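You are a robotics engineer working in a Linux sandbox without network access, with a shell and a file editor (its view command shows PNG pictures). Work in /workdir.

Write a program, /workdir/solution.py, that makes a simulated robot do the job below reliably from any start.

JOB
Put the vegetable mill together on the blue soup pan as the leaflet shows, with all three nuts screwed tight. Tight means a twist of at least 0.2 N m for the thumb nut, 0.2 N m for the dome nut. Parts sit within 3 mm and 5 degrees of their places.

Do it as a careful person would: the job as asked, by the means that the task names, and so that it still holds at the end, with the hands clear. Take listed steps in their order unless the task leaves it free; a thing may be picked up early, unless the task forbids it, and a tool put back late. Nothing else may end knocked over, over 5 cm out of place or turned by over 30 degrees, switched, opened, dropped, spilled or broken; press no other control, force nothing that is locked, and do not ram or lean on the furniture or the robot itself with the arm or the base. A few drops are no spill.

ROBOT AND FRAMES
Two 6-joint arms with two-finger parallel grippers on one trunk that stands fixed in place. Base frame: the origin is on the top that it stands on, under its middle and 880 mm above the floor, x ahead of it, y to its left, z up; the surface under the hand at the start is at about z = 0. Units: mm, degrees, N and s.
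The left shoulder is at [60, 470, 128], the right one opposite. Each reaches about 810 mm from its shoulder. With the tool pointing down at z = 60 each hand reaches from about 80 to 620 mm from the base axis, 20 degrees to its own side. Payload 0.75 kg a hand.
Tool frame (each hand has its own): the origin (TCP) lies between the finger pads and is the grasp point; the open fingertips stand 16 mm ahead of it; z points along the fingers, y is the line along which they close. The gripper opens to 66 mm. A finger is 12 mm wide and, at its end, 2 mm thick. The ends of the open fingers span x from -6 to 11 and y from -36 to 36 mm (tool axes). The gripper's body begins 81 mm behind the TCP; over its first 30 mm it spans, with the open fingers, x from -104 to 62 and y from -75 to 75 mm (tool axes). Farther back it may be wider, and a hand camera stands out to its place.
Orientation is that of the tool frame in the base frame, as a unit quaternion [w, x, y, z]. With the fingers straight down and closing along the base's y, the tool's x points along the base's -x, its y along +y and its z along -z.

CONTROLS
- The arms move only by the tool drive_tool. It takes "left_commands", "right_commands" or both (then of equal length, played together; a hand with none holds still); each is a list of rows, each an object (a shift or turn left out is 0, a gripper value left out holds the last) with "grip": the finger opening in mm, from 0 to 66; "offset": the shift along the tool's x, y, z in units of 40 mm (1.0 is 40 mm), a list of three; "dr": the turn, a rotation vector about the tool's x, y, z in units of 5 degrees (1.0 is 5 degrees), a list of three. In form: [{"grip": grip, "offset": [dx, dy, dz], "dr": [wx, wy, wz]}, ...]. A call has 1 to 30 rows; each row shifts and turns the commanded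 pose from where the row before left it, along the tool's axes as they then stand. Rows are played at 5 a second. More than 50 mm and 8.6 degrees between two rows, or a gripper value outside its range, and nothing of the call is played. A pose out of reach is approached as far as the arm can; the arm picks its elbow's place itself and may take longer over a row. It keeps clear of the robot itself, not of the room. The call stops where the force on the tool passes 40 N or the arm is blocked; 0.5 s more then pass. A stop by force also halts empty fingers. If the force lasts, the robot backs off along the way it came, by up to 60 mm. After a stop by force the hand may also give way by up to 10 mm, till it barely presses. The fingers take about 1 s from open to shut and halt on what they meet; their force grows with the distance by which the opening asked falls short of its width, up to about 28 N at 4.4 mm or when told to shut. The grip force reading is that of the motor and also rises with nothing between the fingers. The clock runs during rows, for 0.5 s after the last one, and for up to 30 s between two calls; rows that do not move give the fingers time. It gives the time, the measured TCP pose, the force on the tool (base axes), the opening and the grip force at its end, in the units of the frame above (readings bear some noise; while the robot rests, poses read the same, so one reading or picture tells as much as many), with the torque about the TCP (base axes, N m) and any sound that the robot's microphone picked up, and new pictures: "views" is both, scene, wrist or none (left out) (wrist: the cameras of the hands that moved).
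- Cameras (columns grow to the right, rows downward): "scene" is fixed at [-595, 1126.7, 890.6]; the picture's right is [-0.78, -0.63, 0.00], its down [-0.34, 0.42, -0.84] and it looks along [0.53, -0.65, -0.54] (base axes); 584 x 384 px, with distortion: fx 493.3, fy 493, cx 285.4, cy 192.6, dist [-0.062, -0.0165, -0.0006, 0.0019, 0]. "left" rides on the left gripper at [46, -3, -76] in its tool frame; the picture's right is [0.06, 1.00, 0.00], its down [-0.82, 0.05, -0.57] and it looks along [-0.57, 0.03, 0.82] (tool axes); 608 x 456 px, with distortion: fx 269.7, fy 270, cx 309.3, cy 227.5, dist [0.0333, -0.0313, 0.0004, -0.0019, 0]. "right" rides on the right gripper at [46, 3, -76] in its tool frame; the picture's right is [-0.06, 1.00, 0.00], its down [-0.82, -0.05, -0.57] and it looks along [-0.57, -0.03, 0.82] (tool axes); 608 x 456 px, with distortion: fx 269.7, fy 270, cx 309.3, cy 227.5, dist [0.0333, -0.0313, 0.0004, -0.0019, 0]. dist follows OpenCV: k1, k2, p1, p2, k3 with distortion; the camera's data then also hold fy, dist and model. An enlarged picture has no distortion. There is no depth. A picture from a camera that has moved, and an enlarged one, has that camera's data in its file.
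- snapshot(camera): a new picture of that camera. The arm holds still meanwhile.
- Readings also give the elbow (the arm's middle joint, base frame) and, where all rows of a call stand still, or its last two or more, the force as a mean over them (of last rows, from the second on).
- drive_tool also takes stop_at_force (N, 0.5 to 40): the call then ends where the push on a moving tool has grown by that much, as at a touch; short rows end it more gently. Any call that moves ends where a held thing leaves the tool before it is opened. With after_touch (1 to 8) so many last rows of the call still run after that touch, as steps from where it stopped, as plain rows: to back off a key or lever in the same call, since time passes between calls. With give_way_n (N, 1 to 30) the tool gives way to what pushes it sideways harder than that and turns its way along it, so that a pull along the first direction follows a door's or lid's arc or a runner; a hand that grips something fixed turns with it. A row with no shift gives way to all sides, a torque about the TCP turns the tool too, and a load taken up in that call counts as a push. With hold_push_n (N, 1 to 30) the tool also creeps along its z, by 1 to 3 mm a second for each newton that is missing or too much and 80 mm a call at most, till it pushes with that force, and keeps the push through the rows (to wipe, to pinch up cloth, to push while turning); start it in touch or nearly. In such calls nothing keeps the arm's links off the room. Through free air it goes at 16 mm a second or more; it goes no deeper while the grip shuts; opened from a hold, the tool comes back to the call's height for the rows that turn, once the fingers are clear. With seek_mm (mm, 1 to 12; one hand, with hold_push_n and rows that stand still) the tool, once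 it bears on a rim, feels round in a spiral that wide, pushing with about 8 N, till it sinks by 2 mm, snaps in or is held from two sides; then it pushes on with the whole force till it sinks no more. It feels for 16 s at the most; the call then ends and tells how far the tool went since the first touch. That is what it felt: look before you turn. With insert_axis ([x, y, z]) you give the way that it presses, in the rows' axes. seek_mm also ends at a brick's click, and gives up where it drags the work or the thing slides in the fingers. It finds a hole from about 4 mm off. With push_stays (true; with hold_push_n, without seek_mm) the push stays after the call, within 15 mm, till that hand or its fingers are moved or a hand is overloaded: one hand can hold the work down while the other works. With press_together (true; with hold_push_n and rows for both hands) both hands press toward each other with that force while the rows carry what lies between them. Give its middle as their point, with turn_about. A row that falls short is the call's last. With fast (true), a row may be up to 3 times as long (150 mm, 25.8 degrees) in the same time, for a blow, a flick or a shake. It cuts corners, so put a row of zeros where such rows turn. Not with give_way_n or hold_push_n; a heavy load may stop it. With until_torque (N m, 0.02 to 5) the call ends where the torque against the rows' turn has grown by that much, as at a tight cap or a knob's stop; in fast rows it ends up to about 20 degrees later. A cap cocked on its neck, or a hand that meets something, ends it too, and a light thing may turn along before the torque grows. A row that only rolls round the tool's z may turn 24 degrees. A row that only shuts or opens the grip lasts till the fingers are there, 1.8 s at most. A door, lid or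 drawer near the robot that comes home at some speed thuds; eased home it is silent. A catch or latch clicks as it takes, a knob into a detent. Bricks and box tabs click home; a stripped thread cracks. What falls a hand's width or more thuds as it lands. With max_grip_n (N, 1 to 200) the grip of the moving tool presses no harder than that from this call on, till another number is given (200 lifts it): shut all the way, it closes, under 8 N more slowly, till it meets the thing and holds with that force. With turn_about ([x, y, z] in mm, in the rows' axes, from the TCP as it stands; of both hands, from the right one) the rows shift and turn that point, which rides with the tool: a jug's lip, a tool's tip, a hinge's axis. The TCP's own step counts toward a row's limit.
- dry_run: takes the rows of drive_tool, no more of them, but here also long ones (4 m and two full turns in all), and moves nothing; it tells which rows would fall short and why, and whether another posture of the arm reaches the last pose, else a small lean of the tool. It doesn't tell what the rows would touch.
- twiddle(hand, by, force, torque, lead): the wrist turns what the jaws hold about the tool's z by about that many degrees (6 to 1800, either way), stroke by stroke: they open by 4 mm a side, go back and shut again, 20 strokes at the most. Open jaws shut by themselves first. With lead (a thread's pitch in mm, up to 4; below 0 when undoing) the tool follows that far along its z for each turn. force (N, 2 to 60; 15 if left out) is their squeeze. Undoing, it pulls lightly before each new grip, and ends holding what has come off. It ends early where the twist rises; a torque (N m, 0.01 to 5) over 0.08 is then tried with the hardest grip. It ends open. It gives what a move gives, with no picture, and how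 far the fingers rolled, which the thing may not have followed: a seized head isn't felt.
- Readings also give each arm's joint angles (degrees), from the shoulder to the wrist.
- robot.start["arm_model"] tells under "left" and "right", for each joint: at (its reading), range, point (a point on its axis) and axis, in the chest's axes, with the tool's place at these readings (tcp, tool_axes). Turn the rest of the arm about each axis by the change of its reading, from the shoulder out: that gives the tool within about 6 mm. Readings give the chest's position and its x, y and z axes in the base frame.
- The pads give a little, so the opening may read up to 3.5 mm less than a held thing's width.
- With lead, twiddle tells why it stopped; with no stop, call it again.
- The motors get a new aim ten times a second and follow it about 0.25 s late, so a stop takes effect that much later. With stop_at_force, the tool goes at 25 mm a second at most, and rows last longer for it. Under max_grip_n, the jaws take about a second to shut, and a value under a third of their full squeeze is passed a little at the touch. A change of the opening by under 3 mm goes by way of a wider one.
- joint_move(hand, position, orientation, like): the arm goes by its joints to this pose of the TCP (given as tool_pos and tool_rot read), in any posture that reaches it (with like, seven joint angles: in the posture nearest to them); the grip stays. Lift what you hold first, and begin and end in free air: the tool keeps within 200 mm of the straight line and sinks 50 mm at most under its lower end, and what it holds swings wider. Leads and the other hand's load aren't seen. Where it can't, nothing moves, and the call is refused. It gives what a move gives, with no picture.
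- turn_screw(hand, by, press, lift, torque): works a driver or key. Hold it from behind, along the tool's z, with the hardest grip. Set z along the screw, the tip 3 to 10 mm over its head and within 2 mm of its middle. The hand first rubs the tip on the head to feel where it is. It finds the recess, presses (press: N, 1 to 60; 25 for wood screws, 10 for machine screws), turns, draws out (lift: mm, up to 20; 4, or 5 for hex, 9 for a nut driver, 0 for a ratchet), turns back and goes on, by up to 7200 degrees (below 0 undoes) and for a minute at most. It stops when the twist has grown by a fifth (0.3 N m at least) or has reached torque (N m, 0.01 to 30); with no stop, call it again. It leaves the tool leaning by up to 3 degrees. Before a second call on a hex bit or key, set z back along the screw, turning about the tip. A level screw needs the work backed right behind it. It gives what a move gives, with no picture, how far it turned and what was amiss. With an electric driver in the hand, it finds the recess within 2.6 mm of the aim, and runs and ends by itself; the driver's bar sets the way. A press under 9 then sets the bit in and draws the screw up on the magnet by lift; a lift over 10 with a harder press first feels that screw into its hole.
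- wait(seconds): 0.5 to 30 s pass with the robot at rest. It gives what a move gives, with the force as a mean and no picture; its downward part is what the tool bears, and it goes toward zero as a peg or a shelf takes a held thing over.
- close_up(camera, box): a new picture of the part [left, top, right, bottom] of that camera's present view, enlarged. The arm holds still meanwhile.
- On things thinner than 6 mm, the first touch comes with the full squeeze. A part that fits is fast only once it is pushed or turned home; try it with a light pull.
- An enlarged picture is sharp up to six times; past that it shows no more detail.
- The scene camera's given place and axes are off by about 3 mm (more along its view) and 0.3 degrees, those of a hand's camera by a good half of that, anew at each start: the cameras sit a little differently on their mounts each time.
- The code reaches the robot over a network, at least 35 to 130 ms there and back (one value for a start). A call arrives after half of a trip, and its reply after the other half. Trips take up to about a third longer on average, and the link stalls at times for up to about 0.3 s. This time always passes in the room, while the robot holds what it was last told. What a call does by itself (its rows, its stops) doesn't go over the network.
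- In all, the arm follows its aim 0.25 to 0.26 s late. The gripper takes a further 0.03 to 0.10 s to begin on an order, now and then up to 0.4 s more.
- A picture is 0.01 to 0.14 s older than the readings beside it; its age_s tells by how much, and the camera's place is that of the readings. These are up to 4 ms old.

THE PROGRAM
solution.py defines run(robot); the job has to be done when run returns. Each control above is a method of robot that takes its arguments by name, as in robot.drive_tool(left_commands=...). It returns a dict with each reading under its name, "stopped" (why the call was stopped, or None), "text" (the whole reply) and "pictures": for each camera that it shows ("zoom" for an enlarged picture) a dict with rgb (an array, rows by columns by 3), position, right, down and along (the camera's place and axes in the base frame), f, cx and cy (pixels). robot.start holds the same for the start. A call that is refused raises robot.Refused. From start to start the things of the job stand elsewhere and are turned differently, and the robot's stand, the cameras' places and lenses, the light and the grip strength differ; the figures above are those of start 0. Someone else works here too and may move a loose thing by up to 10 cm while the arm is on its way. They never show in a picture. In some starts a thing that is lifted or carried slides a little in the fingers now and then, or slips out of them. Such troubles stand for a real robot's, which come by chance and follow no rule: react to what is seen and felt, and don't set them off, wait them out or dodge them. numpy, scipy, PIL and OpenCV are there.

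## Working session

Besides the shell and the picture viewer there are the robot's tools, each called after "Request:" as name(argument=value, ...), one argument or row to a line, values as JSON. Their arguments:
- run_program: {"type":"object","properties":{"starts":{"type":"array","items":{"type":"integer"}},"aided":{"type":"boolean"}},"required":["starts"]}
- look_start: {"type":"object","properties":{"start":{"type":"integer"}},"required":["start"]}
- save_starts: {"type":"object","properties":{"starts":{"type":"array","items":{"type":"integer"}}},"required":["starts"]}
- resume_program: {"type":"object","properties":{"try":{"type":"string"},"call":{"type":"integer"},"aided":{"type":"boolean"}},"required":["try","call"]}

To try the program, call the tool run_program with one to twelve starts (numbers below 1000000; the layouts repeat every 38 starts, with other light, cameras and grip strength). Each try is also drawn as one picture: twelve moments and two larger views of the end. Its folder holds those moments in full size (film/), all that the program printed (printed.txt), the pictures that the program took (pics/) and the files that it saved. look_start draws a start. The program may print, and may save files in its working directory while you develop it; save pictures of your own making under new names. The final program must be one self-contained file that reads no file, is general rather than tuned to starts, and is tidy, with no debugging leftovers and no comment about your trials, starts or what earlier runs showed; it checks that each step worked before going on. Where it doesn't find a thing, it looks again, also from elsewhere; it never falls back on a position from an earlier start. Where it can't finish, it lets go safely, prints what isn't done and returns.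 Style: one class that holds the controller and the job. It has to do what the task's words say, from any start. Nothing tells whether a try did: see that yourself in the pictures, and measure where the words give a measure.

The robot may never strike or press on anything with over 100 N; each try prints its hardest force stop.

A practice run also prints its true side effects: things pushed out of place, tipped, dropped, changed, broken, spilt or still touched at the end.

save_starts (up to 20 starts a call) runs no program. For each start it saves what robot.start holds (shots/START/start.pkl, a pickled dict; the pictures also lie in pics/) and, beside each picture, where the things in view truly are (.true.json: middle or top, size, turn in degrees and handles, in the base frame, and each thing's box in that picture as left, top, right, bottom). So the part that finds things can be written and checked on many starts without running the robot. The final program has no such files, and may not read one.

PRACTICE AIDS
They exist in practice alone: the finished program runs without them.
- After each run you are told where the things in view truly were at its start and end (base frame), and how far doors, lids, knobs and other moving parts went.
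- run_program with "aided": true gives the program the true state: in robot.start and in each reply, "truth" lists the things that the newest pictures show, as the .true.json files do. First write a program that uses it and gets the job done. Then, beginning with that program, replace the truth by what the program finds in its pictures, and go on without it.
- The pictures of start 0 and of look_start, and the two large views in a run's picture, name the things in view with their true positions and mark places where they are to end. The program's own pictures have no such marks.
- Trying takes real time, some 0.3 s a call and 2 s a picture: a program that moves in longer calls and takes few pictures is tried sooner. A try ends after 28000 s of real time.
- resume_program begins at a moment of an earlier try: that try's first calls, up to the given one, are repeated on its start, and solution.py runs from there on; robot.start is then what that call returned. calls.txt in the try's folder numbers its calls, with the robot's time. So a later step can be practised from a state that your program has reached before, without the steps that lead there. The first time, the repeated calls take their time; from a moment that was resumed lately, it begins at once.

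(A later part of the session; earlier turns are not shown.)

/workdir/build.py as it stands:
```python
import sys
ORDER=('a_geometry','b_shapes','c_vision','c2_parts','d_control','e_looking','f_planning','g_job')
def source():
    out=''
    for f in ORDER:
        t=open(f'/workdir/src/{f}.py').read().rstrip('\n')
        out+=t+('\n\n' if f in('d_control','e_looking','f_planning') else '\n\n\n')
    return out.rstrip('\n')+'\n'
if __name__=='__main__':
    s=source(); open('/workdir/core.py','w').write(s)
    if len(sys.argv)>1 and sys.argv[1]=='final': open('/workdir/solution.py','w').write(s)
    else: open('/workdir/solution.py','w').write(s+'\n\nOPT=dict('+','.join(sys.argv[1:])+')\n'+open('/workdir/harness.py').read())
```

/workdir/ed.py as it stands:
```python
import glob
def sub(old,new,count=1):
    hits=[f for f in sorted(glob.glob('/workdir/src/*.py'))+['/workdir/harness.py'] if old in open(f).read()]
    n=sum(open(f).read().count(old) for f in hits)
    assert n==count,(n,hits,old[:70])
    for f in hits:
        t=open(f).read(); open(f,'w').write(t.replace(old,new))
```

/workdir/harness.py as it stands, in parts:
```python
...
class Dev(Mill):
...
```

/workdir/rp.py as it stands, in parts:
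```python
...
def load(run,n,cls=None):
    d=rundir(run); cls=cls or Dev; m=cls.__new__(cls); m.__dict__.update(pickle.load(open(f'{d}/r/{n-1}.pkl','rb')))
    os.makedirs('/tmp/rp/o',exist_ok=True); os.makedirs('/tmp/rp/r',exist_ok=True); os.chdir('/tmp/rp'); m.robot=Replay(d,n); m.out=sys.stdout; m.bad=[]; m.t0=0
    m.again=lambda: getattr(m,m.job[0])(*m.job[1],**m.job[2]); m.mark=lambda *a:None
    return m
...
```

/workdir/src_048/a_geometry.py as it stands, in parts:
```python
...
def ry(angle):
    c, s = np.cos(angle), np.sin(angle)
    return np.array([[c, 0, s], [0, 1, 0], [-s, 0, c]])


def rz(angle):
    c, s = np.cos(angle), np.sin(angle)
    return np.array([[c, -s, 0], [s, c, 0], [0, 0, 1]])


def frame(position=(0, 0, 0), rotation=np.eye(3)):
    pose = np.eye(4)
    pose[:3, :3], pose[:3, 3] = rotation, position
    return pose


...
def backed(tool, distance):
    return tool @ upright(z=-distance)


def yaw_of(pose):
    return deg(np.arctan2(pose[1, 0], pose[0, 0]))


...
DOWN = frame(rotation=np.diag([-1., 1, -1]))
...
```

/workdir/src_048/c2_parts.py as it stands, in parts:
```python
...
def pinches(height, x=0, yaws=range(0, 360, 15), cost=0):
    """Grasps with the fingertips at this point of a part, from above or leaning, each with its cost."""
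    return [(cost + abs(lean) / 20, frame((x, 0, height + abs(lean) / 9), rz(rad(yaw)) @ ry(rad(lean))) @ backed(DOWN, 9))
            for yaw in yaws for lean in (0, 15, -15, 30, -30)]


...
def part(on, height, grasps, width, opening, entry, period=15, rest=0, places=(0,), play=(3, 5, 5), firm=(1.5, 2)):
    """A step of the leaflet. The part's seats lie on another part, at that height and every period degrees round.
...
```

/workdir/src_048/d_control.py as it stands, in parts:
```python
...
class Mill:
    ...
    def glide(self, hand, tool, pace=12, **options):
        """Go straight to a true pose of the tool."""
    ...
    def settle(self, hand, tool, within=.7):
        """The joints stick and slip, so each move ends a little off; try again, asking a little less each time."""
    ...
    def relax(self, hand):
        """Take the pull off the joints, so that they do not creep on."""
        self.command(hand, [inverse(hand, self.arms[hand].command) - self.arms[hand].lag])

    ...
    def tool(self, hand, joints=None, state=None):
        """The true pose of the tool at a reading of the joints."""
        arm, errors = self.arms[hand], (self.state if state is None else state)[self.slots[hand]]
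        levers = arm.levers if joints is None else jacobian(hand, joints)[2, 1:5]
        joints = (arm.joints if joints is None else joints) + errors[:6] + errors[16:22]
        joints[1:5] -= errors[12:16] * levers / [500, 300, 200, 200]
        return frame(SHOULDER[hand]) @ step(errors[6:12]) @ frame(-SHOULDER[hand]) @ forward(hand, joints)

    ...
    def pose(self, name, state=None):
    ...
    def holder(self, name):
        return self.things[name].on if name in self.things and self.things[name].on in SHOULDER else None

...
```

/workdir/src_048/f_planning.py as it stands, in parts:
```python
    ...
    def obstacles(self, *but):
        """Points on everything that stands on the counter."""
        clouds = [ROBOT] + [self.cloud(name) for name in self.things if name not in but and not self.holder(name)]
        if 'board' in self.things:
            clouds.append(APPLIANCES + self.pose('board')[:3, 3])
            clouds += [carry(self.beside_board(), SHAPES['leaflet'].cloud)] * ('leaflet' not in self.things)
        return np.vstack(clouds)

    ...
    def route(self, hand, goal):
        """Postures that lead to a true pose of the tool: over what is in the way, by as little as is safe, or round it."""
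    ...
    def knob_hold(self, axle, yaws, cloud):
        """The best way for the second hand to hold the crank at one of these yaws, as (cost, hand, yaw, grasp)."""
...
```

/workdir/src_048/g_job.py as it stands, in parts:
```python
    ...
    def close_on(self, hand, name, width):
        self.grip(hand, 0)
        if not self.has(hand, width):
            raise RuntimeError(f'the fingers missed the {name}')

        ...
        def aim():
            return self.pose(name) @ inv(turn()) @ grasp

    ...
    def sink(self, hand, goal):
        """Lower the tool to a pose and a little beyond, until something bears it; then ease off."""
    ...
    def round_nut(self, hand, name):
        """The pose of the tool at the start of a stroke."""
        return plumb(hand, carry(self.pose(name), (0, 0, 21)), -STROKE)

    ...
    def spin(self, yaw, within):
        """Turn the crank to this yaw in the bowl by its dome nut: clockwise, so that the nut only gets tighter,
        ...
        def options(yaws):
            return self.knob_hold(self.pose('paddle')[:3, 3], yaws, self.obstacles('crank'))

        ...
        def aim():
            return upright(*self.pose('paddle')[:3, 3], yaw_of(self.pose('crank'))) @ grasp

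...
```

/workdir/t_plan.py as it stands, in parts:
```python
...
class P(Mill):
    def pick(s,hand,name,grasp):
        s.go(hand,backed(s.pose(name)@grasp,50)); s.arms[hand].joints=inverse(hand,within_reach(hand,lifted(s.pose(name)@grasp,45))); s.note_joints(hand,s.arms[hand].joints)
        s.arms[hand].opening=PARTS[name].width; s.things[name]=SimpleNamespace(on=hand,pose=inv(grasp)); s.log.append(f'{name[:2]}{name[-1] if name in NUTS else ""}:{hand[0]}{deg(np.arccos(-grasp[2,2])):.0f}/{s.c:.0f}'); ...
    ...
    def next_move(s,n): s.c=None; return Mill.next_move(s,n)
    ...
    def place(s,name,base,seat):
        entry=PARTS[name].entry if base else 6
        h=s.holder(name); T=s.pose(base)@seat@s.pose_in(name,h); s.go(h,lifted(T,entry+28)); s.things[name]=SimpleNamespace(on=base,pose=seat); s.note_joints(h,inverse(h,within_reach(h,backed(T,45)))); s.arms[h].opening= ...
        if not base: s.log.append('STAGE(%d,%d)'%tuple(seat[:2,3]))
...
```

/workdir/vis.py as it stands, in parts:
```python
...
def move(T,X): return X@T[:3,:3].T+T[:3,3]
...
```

```bash
cd /workdir; cat > /tmp/e49.py <<'E'
import sys; sys.path.insert(0,'/workdir')
from ed import sub
sub("""            self.glide(hand, backed(aim(), back))
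        self.settle(hand, aim())
""","""            self.glide(hand, backed(aim(), back))
        self.settle(hand, aim())
        self.relax(hand)
""")
sub("""        for _ in range(20):
            self.relax(hand)
            self.keep_post""","""        for _ in range(20):
            self.keep_post""")
sub("""            self.settle(hand, self.round_nut(hand, name), 1)
""","""            self.settle(hand, self.round_nut(hand, name), 1)
            self.relax(hand)
""")
sub("""38)
            self.relax(hand)
            self.close_on(hand, 'dome'""","""38)
            self.close_on(hand, 'dome'""")
sub("""        if spare > .5:
            self.sink(hand, aim())""","""        if spare > .5 or self.tool(hand)[2, 3] > aim()[2, 3] + 2:
            self.sink(hand, aim())""")
sub("""    return [(cost + abs(lean) / 20, frame((x, 0, height + abs(lean) / 9), rz(rad(yaw)) @ ry(rad(lean))) @ backed(DOWN, 9))
            for yaw in yaws for lean in (0, 15, -15, 30, -30)]""",
"""    leans = {0: 0, 15: .75, -15: .75, 30: 1.5, -30: 1.5, 45: 15, -45: 15}
    return [(cost + price, frame((x, 0, height + min(30, abs(lean)) / 9), rz(rad(yaw)) @ ry(rad(lean))) @ backed(DOWN, 9))
            for yaw in yaws for lean, price in leans.items()]""")
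sub("""'dome': part('paddle', 88.5, pinches(12.5)""","""'dome': part('paddle', 88.5, pinches(11)""")
sub("""    def install(self, name):
""","""    def move(self, name):
        hand, grasp, base, seat = self.next_move(name)
        if not self.holder(name):
            seat = seat @ self.pick(hand, name, grasp)
        self.place(name, base, seat)

    def install(self, name):
""")
sub("""            hand, grasp, base, seat = self.next_move(name)
            if not self.holder(name):
                seat = seat @ self.pick(hand, name, grasp)
            self.place(name, base, seat)
        raise""","""            self.move(name)
        raise""")
sub("""    def fit_crank(self):""","""    def fit_paddle(self):
        \"\"\"The crank will point as the paddle does; take a new grip if its knob would face away from the second hand.\"\"\"
        self.install('paddle')
        if self.better_yaw('paddle', 5) is not None and not self.setbacks:
            self.done.remove('paddle')
            self.move('paddle')
            self.install('paddle')

    def fit_crank(self):""")
sub("""        def options(yaws):
            return self.knob_hold(self.pose('paddle')[:3, 3], yaws, self.obstacles('crank'))

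        least, _, yaw, _ = options(range(0, 360, 5))
        if options([yaw_of(self.pose('crank'))])[0] > least + 3:
            self.spin(yaw - yaw_of(self.pose('bowl')), 6)
        cost, hand, _, grasp = options([yaw_of(self.pose('crank'))])
""","""        if (yaw := self.better_yaw('crank', 6)) is not None:
            self.spin(yaw - yaw_of(self.pose('bowl')), 6)
        cost, hand, _, grasp = self.knob_hold(self.pose('paddle')[:3, 3], [yaw_of(self.pose('crank'))], self.obstacles('crank'))
""")
sub("""    def ease_of(self, bowl):""","""    def better_yaw(self, name, gain):
        \"\"\"A yaw of the paddle or the crank at which the knob is easier to hold by that gain, if there is one.\"\"\"
        now, best = (self.knob_hold(self.pose('paddle')[:3, 3], yaws, self.obstacles(name))
                     for yaws in ([yaw_of(self.pose(name))], range(0, 360, 5)))
        return best[2] if now[0] > best[0] + gain else None

    def ease_of(self, bowl):""")
sub("""                *[(f'put the {name} in place', self.install, name) for name in ('disc', 'paddle', 'spring', 'bar')],
""","""                ('put the disc in place', self.install, 'disc'), ('put the paddle in place', self.fit_paddle),
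                ('put the spring in place', self.install, 'spring'), ('put the bar in place', self.install, 'bar'),
""")
E
python3 /tmp/e49.py; python3 build.py bad=8; cat rp.py | head -20; cat t_plan.py; grep -n "def strain" -A14 src/a_geometry.py
```

```text
"""offline replay of one look: m=load(run,n) ; m.again()"""
import os; os.environ['OMP_NUM_THREADS']='1'
import sys,glob,pickle,build
exec(build.source()); OPT={}
exec(open('/workdir/harness.py').read()); cv2.setNumThreads(1)
class Replay:
    class Refused(Exception): pass
    def __init__(s,d,n): s.d,s.n=d,n
    def get(s,n):
        f=f'{s.d}/r/p{n}.pkl'
        if not os.path.exists(f): return None
        c,k,P,t=pickle.load(open(f,'rb')); return c,k,{'pictures':{c:{**p,'rgb':cv2.imdecode(p['rgb'],1)} for c,p in P.items()},**({'truth':t} if t else {})}
    def snapshot(s,camera): s.now=s.get(s.n)[2]; return s.now
    def close_up(s,camera,box):
        n=s.n+1
        while (g:=s.get(n)) and g[0]=='close_up':
            if np.abs(np.array(g[1]['box'])-box).max()<20: return g[2]
            n+=1
        p=s.now['pictures'][camera]; v=view_of(p,camera,66); k=608/(box[2]-box[0]); K=np.r_[np.c_[np.diag(v.focal),v.centre],[[0,0,1]]]
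        c=(v.centre-box[:2]+.5)*k-.5; N=np.array([[p['f']*k,0,c[0]],[0,p['f']*k,c[1]],[0,0,1]])
import os; os.environ['OMP_NUM_THREADS']='1'
import pickle,sys,time,build
from parts import start_truth
exec(build.source())
class R: pass
class P(Mill):
    def pick(s,hand,name,grasp):
        s.go(hand,backed(s.pose(name)@grasp,50)); s.arms[hand].joints=inverse(hand,within_reach(hand,lifted(s.pose(name)@grasp,45))); s.note_joints(hand,s.arms[hand].joints)
        s.arms[hand].opening=PARTS[name].width; s.things[name]=SimpleNamespace(on=hand,pose=inv(grasp)); s.log.append(f'{name[:2]}{name[-1] if name in NUTS else ""}:{hand[0]}{deg(np.arccos(-grasp[2,2])):.0f}/{s.c:.0f}'); return np.eye(4)
    def best_way(s,name,seats,*a,**k):
        b=Mill.best_way(s,name,seats,*a,**k); s.c=b[0] if s.c is None else s.c; return b
    def next_move(s,n): s.c=None; return Mill.next_move(s,n)
    c=0
    def go(s,hand,T):
        o=OTHER[hand]; s.note_joints(o,inverse(o,frame(SHOULDER[o]*(3,.85,2.55))@DOWN))
        p=s.route(hand,T); s.log+=['~%d'%len(p)]*(len(p)!=4); s.note_joints(hand,p[-1])
    def place(s,name,base,seat):
        entry=PARTS[name].entry if base else 6
        h=s.holder(name); T=s.pose(base)@seat@s.pose_in(name,h); s.go(h,lifted(T,entry+28)); s.things[name]=SimpleNamespace(on=base,pose=seat); s.note_joints(h,inverse(h,within_reach(h,backed(T,45)))); s.arms[h].opening=44
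        if not base: s.log.append('STAGE(%d,%d)'%tuple(seat[:2,3]))
    def slide(s,name,goal,by,grasps,width,opening):
        b=s.best_way(by,[(0,goal)],grasps,opening,10); s.log.append('DRAG(%d,%d)/%.0f'%(*(goal-s.pose('pan'))[:2,3],b[0])); s.things['pan'].pose=goal
    def need(s,*n): pass
for st in map(int,sys.argv[1:]):
    r=R(); r.start=pickle.load(open(f'shots/{st}/start.pkl','rb')); m=P(r); m.log=[]; t=time.time()
    T=start_truth(st)
    for n,O in T.items(): m.put(n.replace('nut','nut '),None,O,spread(1,1,1,1))
    if 'board' not in T: print(st,'no board'); continue
    try:
        m.bring_pan_near()
        for n in PARTS:
            if n in m.things: m.install(n)
            if n=='bowl': m.log.append('ease %.1f'%m.ease_of(m.pose('bowl')))
        c=m.knob_hold(m.pose('paddle')[:3,3],[yaw_of(m.pose('crank'))],m.obstacles('crank'))[0]
        c,h,y,k=m.knob_hold(m.pose('paddle')[:3,3],range(0,360,10),m.obstacles('crank')); m.log.append('hold %.1f'%c); m.go(h,backed(upright(*m.pose('paddle')[:3,3],y)@k,50))
        m.log.append('slide %.0f'%m.best_way('bar',[(0,m.pose('bar'))],BESIDE_HUB,46,10)[0])
    except RuntimeError as e: m.log.append('FAIL '+str(e))
    print(st,'%.0fs'%(time.time()-t),' '.join(m.log),flush=True)
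126:def strain(hand, tool):
127-    """What a tool pose costs the arm: 0 at ease, more near its limits, infinite beyond them."""
128-    length = norm(to_wrist(hand, tool))
129-    if not 150 < length < 602.5:
130-        return np.inf
131-    joints = inverse(hand, tool)
132-    spare = deg(np.minimum(joints - JOINT_MIN, JOINT_MAX - joints))[[0, 1, 3, 4, 5]].min()
133-    return np.inf if spare < 7 else (max(0, length - 560) / 22) ** 2 + (max(0, 20 - spare) / 10) ** 2
134-
135-
136-def raised(hand, joints, height):
137-    """The posture with the tool lifted to that height, drawn in where the arm is too short for it."""
138-    tool = forward(hand, joints)
139-    wrist = to_wrist(hand, tool)
140-    high = wrist + [0, 0, max(0, height - tool[2, 3])]
```

```bash
cd /workdir; cat > /tmp/e.py <<'E'
import sys; sys.path.insert(0,'/workdir')
from ed import sub
sub("self.better_yaw('paddle', 5) is not None and not self.setbacks","self.setbacks < 3 and self.better_yaw('paddle', 2.5) is not None")
sub("self.better_yaw('crank', 6)","self.better_yaw('crank', 5)")
E
python3 /tmp/e.py; python3 build.py bad=8
sed -i "s/if n in m.things: m.install(n)/if n in m.things: m.fit_paddle() if n=='paddle' else m.install(n)/" t_plan.py
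cat > /tmp/d3.py <<'E'
import sys; sys.path.insert(0,'/workdir')
from rp import *
m=Dev.__new__(Dev); m.__dict__.update(pickle.load(open('/workdir/runs/048_start98/ck/699.pkl','rb'))); m.out=sys.stdout; m.setbacks=0
h,g,b,s=m.next_move('dome'); print(h,b); 
T=m.pose('dome')@g; print(m.route(h,backed(T,50)) is not None)
E
python3 /tmp/d3.py; nproc; (for i in 0 1 2 3; do python3 t_plan.py $(seq $i 4 37) > /tmp/plan$i.txt 2>&1 & done; wait); cat /tmp/plan?.txt | sort -n | cut -c1-230
```

```text
699   way dome 21.2 left (2 6 21) lean 45 (287 242 169)
699   way dome 16.2 right (2 6 21) lean 45 (120 -90 0)
699   way dome 0.5 left (0 0 20) lean 0 (287 242 169)
699   way dome 16.2 right (2 6 21) lean 45 (120 -60 0)
right None
699   route r (330 -135 57) z [327, 251, 115, 52] q (59 47 60 -16 113 -27) 0.5s
True
2
0 44s bo:l30/0 ease 0.1 di:l0/0 pa:l15/1 ~3 sp:r15/26 STAGE(120,60) sp:l0/0 ba:l30/5 nu1:r15/15 STAGE(120,60) nu1:l0/0 nu2:r0/4 STAGE(120,60) nu2:l0/0 cr:l15/3 do:l30/2 hold 0.1 slide 0
1 43s bo:l30/0 ease 0.1 di:l0/0 pa:l30/3 ~3 sp:r15/inf ~3 STAGE(120,60) sp:l0/0 ba:r0/inf STAGE(120,60) ba:l30/2 nu1:l15/1 nu2:r30/2 cr:r30/12 STAGE(120,-60) cr:l0/0 do:r15/inf STAGE(120,-60) do:l0/0 hold 0.0 slide 0
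2 32s bo:l30/0 ease 0.1 di:l0/0 pa:l15/1 ~3 sp:r30/19 STAGE(120,-60) sp:l0/0 ba:l30/3 nu1:l30/4 nu2:l15/1 cr:l30/2 do:l30/2 hold 0.1 slide 0
3 41s bo:l30/0 ease 0.1 di:l0/0 pa:l15/1 sp:r30/26 ~3 STAGE(90,90) sp:l0/0 ba:l30/5 nu1:l0/0 nu2:l0/0 cr:r30/10 STAGE(120,60) cr:l0/0 do:l0/0 hold 0.1 slide 0
4 32s bo:l30/0 ease 0.5 di:l0/0 pa:l0/1 ~3 ~3 sp:r30/18 ~3 STAGE(180,60) sp:l0/0 ba:l15/1 nu1:l15/2 nu2:l15/1 cr:l0/0 do:l30/2 hold 0.2 slide 0
5 34s bo:l30/0 ease 0.1 di:l0/0 pa:l15/1 sp:r30/19 STAGE(90,90) sp:l0/0 ba:l30/3 nu1:l30/2 nu2:r30/9 STAGE(90,90) nu2:l0/0 cr:l30/3 do:l0/0 ~3 hold 0.1 slide 0
6 34s DRAG(-21,-37)/0 bo:l30/0 ease 3.5 di:l15/3 pa:l0/0 sp:l15/1 ba:l0/0 ~3 nu1:l15/1 ~3 nu2:l0/0 cr:l15/1 do:l0/0 hold 2.3 slide 0
7 37s bo:l30/0 ease 0.4 di:l0/0 pa:l15/4 sp:r30/inf STAGE(120,60) sp:l0/0 ba:r0/inf STAGE(120,60) ba:l30/2 nu1:r30/2 ~3 nu2:r15/16 STAGE(120,60) nu2:l0/0 cr:l0/3 do:l30/3 hold 0.1 slide 0
8 29s bo:l30/0 ease 0.5 di:l0/0 pa:l0/1 ~3 ~3 sp:r15/18 STAGE(120,60) sp:l0/0 ba:l15/1 nu1:l30/4 nu2:l30/2 cr:l0/0 do:l30/2 hold 0.2 slide 0
9 43s bo:l30/0 ease 1.0 di:l15/3 pa:l30/3 ~3 sp:r30/19 ~3 STAGE(150,60) sp:l0/0 ba:r0/inf STAGE(150,60) ba:l30/2 nu1:r30/6 STAGE(150,60) nu1:l0/0 nu2:l15/1 cr:r30/11 do:r0/15 STAGE(150,60) do:l0/0 hold 0.0 slide 0
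10 26s bo:l30/0 ease 2.6 di:l0/0 pa:l0/0 sp:l30/2 ba:l0/0 nu1:l15/1 nu2:l15/1 cr:l15/9 ~3 do:l15/2 ~3 hold 1.6 slide 0
11 41s bo:l30/0 ease 0.1 di:l0/0 pa:l15/1 sp:r30/26 ~3 STAGE(120,30) sp:l0/0 ba:l30/5 nu1:l0/0 nu2:l0/0 cr:r30/10 STAGE(120,-60) cr:l0/0 do:l0/0 hold 0.1 slide 0
12 51s DRAG(-21,37)/0 bo:l30/0 ease 0.3 di:l15/3 pa:l30/4 pa:l0/0 sp:r30/21 STAGE(150,60) sp:l0/0 ba:r0/29 STAGE(150,60) ba:l30/2 nu1:l15/1 nu2:l15/1 cr:r30/11 STAGE(150,60) cr:l0/0 do:r15/19 STAGE(150,60) do:l0/0 hold 0.0 slide 0
13 no board
14 40s bo:l30/0 ease 0.1 di:l0/0 pa:l15/1 ~3 sp:r15/24 STAGE(120,60) sp:l0/0 ba:l30/5 ~3 nu1:r15/15 ~3 STAGE(120,60) nu1:l0/0 nu2:l0/0 cr:l15/4 ~3 do:l30/2 hold 0.1 slide 0
15 31s bo:l30/0 ease 0.5 di:l0/0 pa:l0/1 ~3 ~3 sp:r30/18 ~3 STAGE(120,-60) sp:l0/0 ba:l15/1 nu1:l30/3 nu2:l30/2 cr:l30/4 do:l30/2 ~3 hold 0.2 slide 0
16 59s bo:l30/0 ease 0.1 di:l0/2 pa:l30/3 ~3 sp:r30/inf STAGE(150,-30) sp:l0/0 ba:r0/inf STAGE(90,-180) ba:l30/3 ~3 nu1:r30/16 STAGE(150,-30) nu1:l0/0 nu2:r15/6 STAGE(150,-30) nu2:l0/0 cr:l15/1 ~3 do:l0/0 hold 0.1 slide 0
17 26s bo:l30/1 ease 4.3 di:r15/3 pa:r15/2 sp:r30/2 ba:r30/2 nu1:r15/1 nu2:r0/17 STAGE(120,-60) nu2:l0/0 cr:r30/2 do:r30/2 hold 0.0 slide 0
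18 43s bo:l30/0 ease 0.1 di:l0/0 pa:l15/1 ~3 sp:r15/28 STAGE(120,60) sp:l0/0 ba:l30/5 ~3 nu1:r15/15 STAGE(120,60) nu1:l0/0 nu2:l0/0 cr:r30/10 STAGE(120,60) cr:l0/0 do:l0/0 hold 0.1 slide 0
19 35s DRAG(-7,-42)/1 bo:l30/0 ease 10.8 di:l0/0 pa:l0/0 ba:l0/0 nu1:l15/1 ~3 nu2:l15/1 ~3 cr:l0/0 do:l15/1 ~3 hold 4.5 slide 0
20 30s DRAG(-21,-37)/0 bo:l30/0 ease 0.6 di:l0/0 pa:l0/0 ~3 sp:l30/2 ba:l0/0 nu1:l0/0 cr:l30/3 do:l0/0 hold 0.3 slide 0
21 36s DRAG(-7,-42)/0 bo:l30/0 ease 5.3 di:l0/0 pa:l0/0 ~3 sp:l15/1 ba:l0/0 ~3 nu1:l15/1 ~3 nu2:l0/0 cr:l30/3 do:l15/1 ~3 hold 3.6 slide 0
22 38s bo:l30/0 ease 0.1 di:l0/0 pa:l15/1 ~3 sp:r15/26 STAGE(120,60) sp:l0/0 ba:l30/11 ~3 nu1:r15/16 STAGE(120,60) nu1:l0/0 nu2:l30/2 cr:l0/0 do:l30/2 hold 0.1 slide 0
23 48s bo:l30/0 ease 0.4 di:l0/0 pa:l15/4 ~3 sp:r30/inf STAGE(120,-60) sp:l0/0 ba:r0/inf STAGE(120,60) ba:l30/2 ~3 nu1:r30/2 ~3 ~3 nu2:r15/18 STAGE(120,-60) nu2:l0/0 cr:r0/13 STAGE(120,-60) cr:l0/0 do:r0/18 STAGE(120,-90) do:l0/1 
24 36s bo:l30/0 ease 0.1 di:l0/0 pa:l15/1 ~3 sp:r30/26 ~3 STAGE(120,60) sp:l0/0 ba:l30/5 nu1:l30/3 nu2:l30/4 cr:l0/0 do:l15/1 hold 0.1 slide 0
25 28s bo:l30/0 ease 1.1 di:l0/0 pa:l0/0 sp:l30/2 ba:l0/0 ~3 nu1:l15/1 nu2:l30/2 cr:l30/3 do:l0/0 hold 0.7 slide 0
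26 45s bo:l30/0 ease 0.1 di:l0/0 pa:l15/2 sp:r15/22 ~3 STAGE(120,60) sp:l0/0 ba:r0/inf STAGE(120,60) ba:l0/3 nu1:r30/2 nu2:l15/1 cr:r0/11 STAGE(90,-90) cr:l15/1 do:l30/2 hold 0.0 slide 0
27 48s bo:l30/0 ease 0.1 di:l0/0 pa:l30/2 ~3 sp:r15/inf STAGE(120,60) sp:l0/0 ba:r0/inf STAGE(120,60) ba:l30/2 nu1:r30/3 ~3 nu2:r15/18 ~3 STAGE(120,60) nu2:l0/0 cr:r30/11 STAGE(120,60) cr:l0/0 do:l15/1 hold 0.1 slide 0
28 46s DRAG(-21,37)/0 bo:l30/0 ease 0.7 di:l0/0 pa:l30/5 pa:l0/0 ~3 sp:r15/23 STAGE(150,60) sp:l0/0 ba:r0/inf STAGE(150,60) ba:l30/2 nu1:l15/1 nu2:l15/1 cr:r30/12 STAGE(150,60) cr:l0/0 do:l30/2 hold 0.0 slide 0
29 58s bo:l30/0 ease 0.1 di:l0/0 pa:l15/1 ~3 sp:r15/19 ~3 STAGE(90,-60) sp:l0/0 ba:r0/inf STAGE(120,60) ba:l0/3 nu1:r15/16 STAGE(90,-60) nu1:l0/0 nu2:r15/15 STAGE(90,-60) nu2:l0/0 cr:r30/10 STAGE(90,-60) cr:l0/0 do:r0/6 STAGE(90,-
30 54s bo:l30/0 ease 0.1 di:l0/0 pa:l15/2 sp:r30/22 STAGE(90,-90) sp:l0/1 ba:r0/29 STAGE(120,60) ba:l0/3 nu1:r30/2 ~3 nu2:r15/21 STAGE(90,-90) nu2:l0/0 cr:r30/10 STAGE(90,-90) cr:l15/1 ~3 do:r15/15 ~3 STAGE(90,-90) do:l0/0 hold 0.
31 39s bo:l30/2 ease 0.1 di:l0/0 pa:l15/1 sp:r15/26 STAGE(150,-60) sp:l0/0 ba:l30/5 nu1:l30/2 nu2:r15/6 STAGE(150,-60) nu2:l0/0 cr:l0/0 do:l15/1 hold 0.1 slide 0
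32 28s DRAG(-21,37)/0 bo:l30/0 ease 0.3 di:l15/3 pa:l30/4 pa:l0/0 sp:r15/21 STAGE(90,90) sp:l0/0 ba:r0/29 STAGE(90,90) ba:l0/3 nu1:l0/1 nu2:r30/2 cr:l0/3 do:l0/0 hold 0.0 slide 0
33 32s bo:l30/0 ease 5.5 di:l0/0 pa:l0/0 sp:l30/2 ba:l0/2 nu1:l15/1 ~3 nu2:l0/0 cr:l30/3 do:l30/2 ~3 hold 4.2 slide 0
34 33s bo:l30/0 ease 0.4 di:l0/0 pa:l15/4 sp:r30/inf STAGE(120,-30) sp:l0/0 ba:r0/inf STAGE(120,-60) ba:l0/3 nu1:r30/2 ~3 nu2:l15/1 cr:l30/11 do:l0/0 hold 0.1 slide 0
35 36s bo:l30/0 ease 0.1 di:l0/0 pa:l15/1 sp:r15/26 STAGE(120,90) sp:l0/0 ba:l30/5 ~3 nu1:r15/15 STAGE(120,90) nu1:l0/0 nu2:l0/0 cr:r30/10 STAGE(120,90) cr:l0/0 do:l15/1 hold 0.1 slide 0
36 14s bo:l30/0 ease 0.2 di:l0/0 pa:l15/1 ~3 sp:r30/24 STAGE(120,-60) sp:l0/0 ba:l30/5 nu1:l30/5 cr:r30/10 STAGE(120,-60) cr:l0/0 do:l0/0 hold 0.1 slide 0
37 47s DRAG(-32,27)/0 bo:l30/0 ease 0.4 di:l15/3 pa:l30/4 pa:l0/0 ~3 sp:r15/19 ~3 STAGE(150,60) sp:l0/0 ba:r0/28 STAGE(120,-60) ba:l30/2 nu1:r30/2 nu2:r15/inf ~3 STAGE(150,60) nu2:l0/0 cr:r30/10 STAGE(150,60) cr:l0/0 hold 0.0 slid
```

```bash
cd /workdir; python3 build.py bad=10; python3 -c "import ast;ast.parse(open('solution.py').read())"
```

```text
(no output)
```

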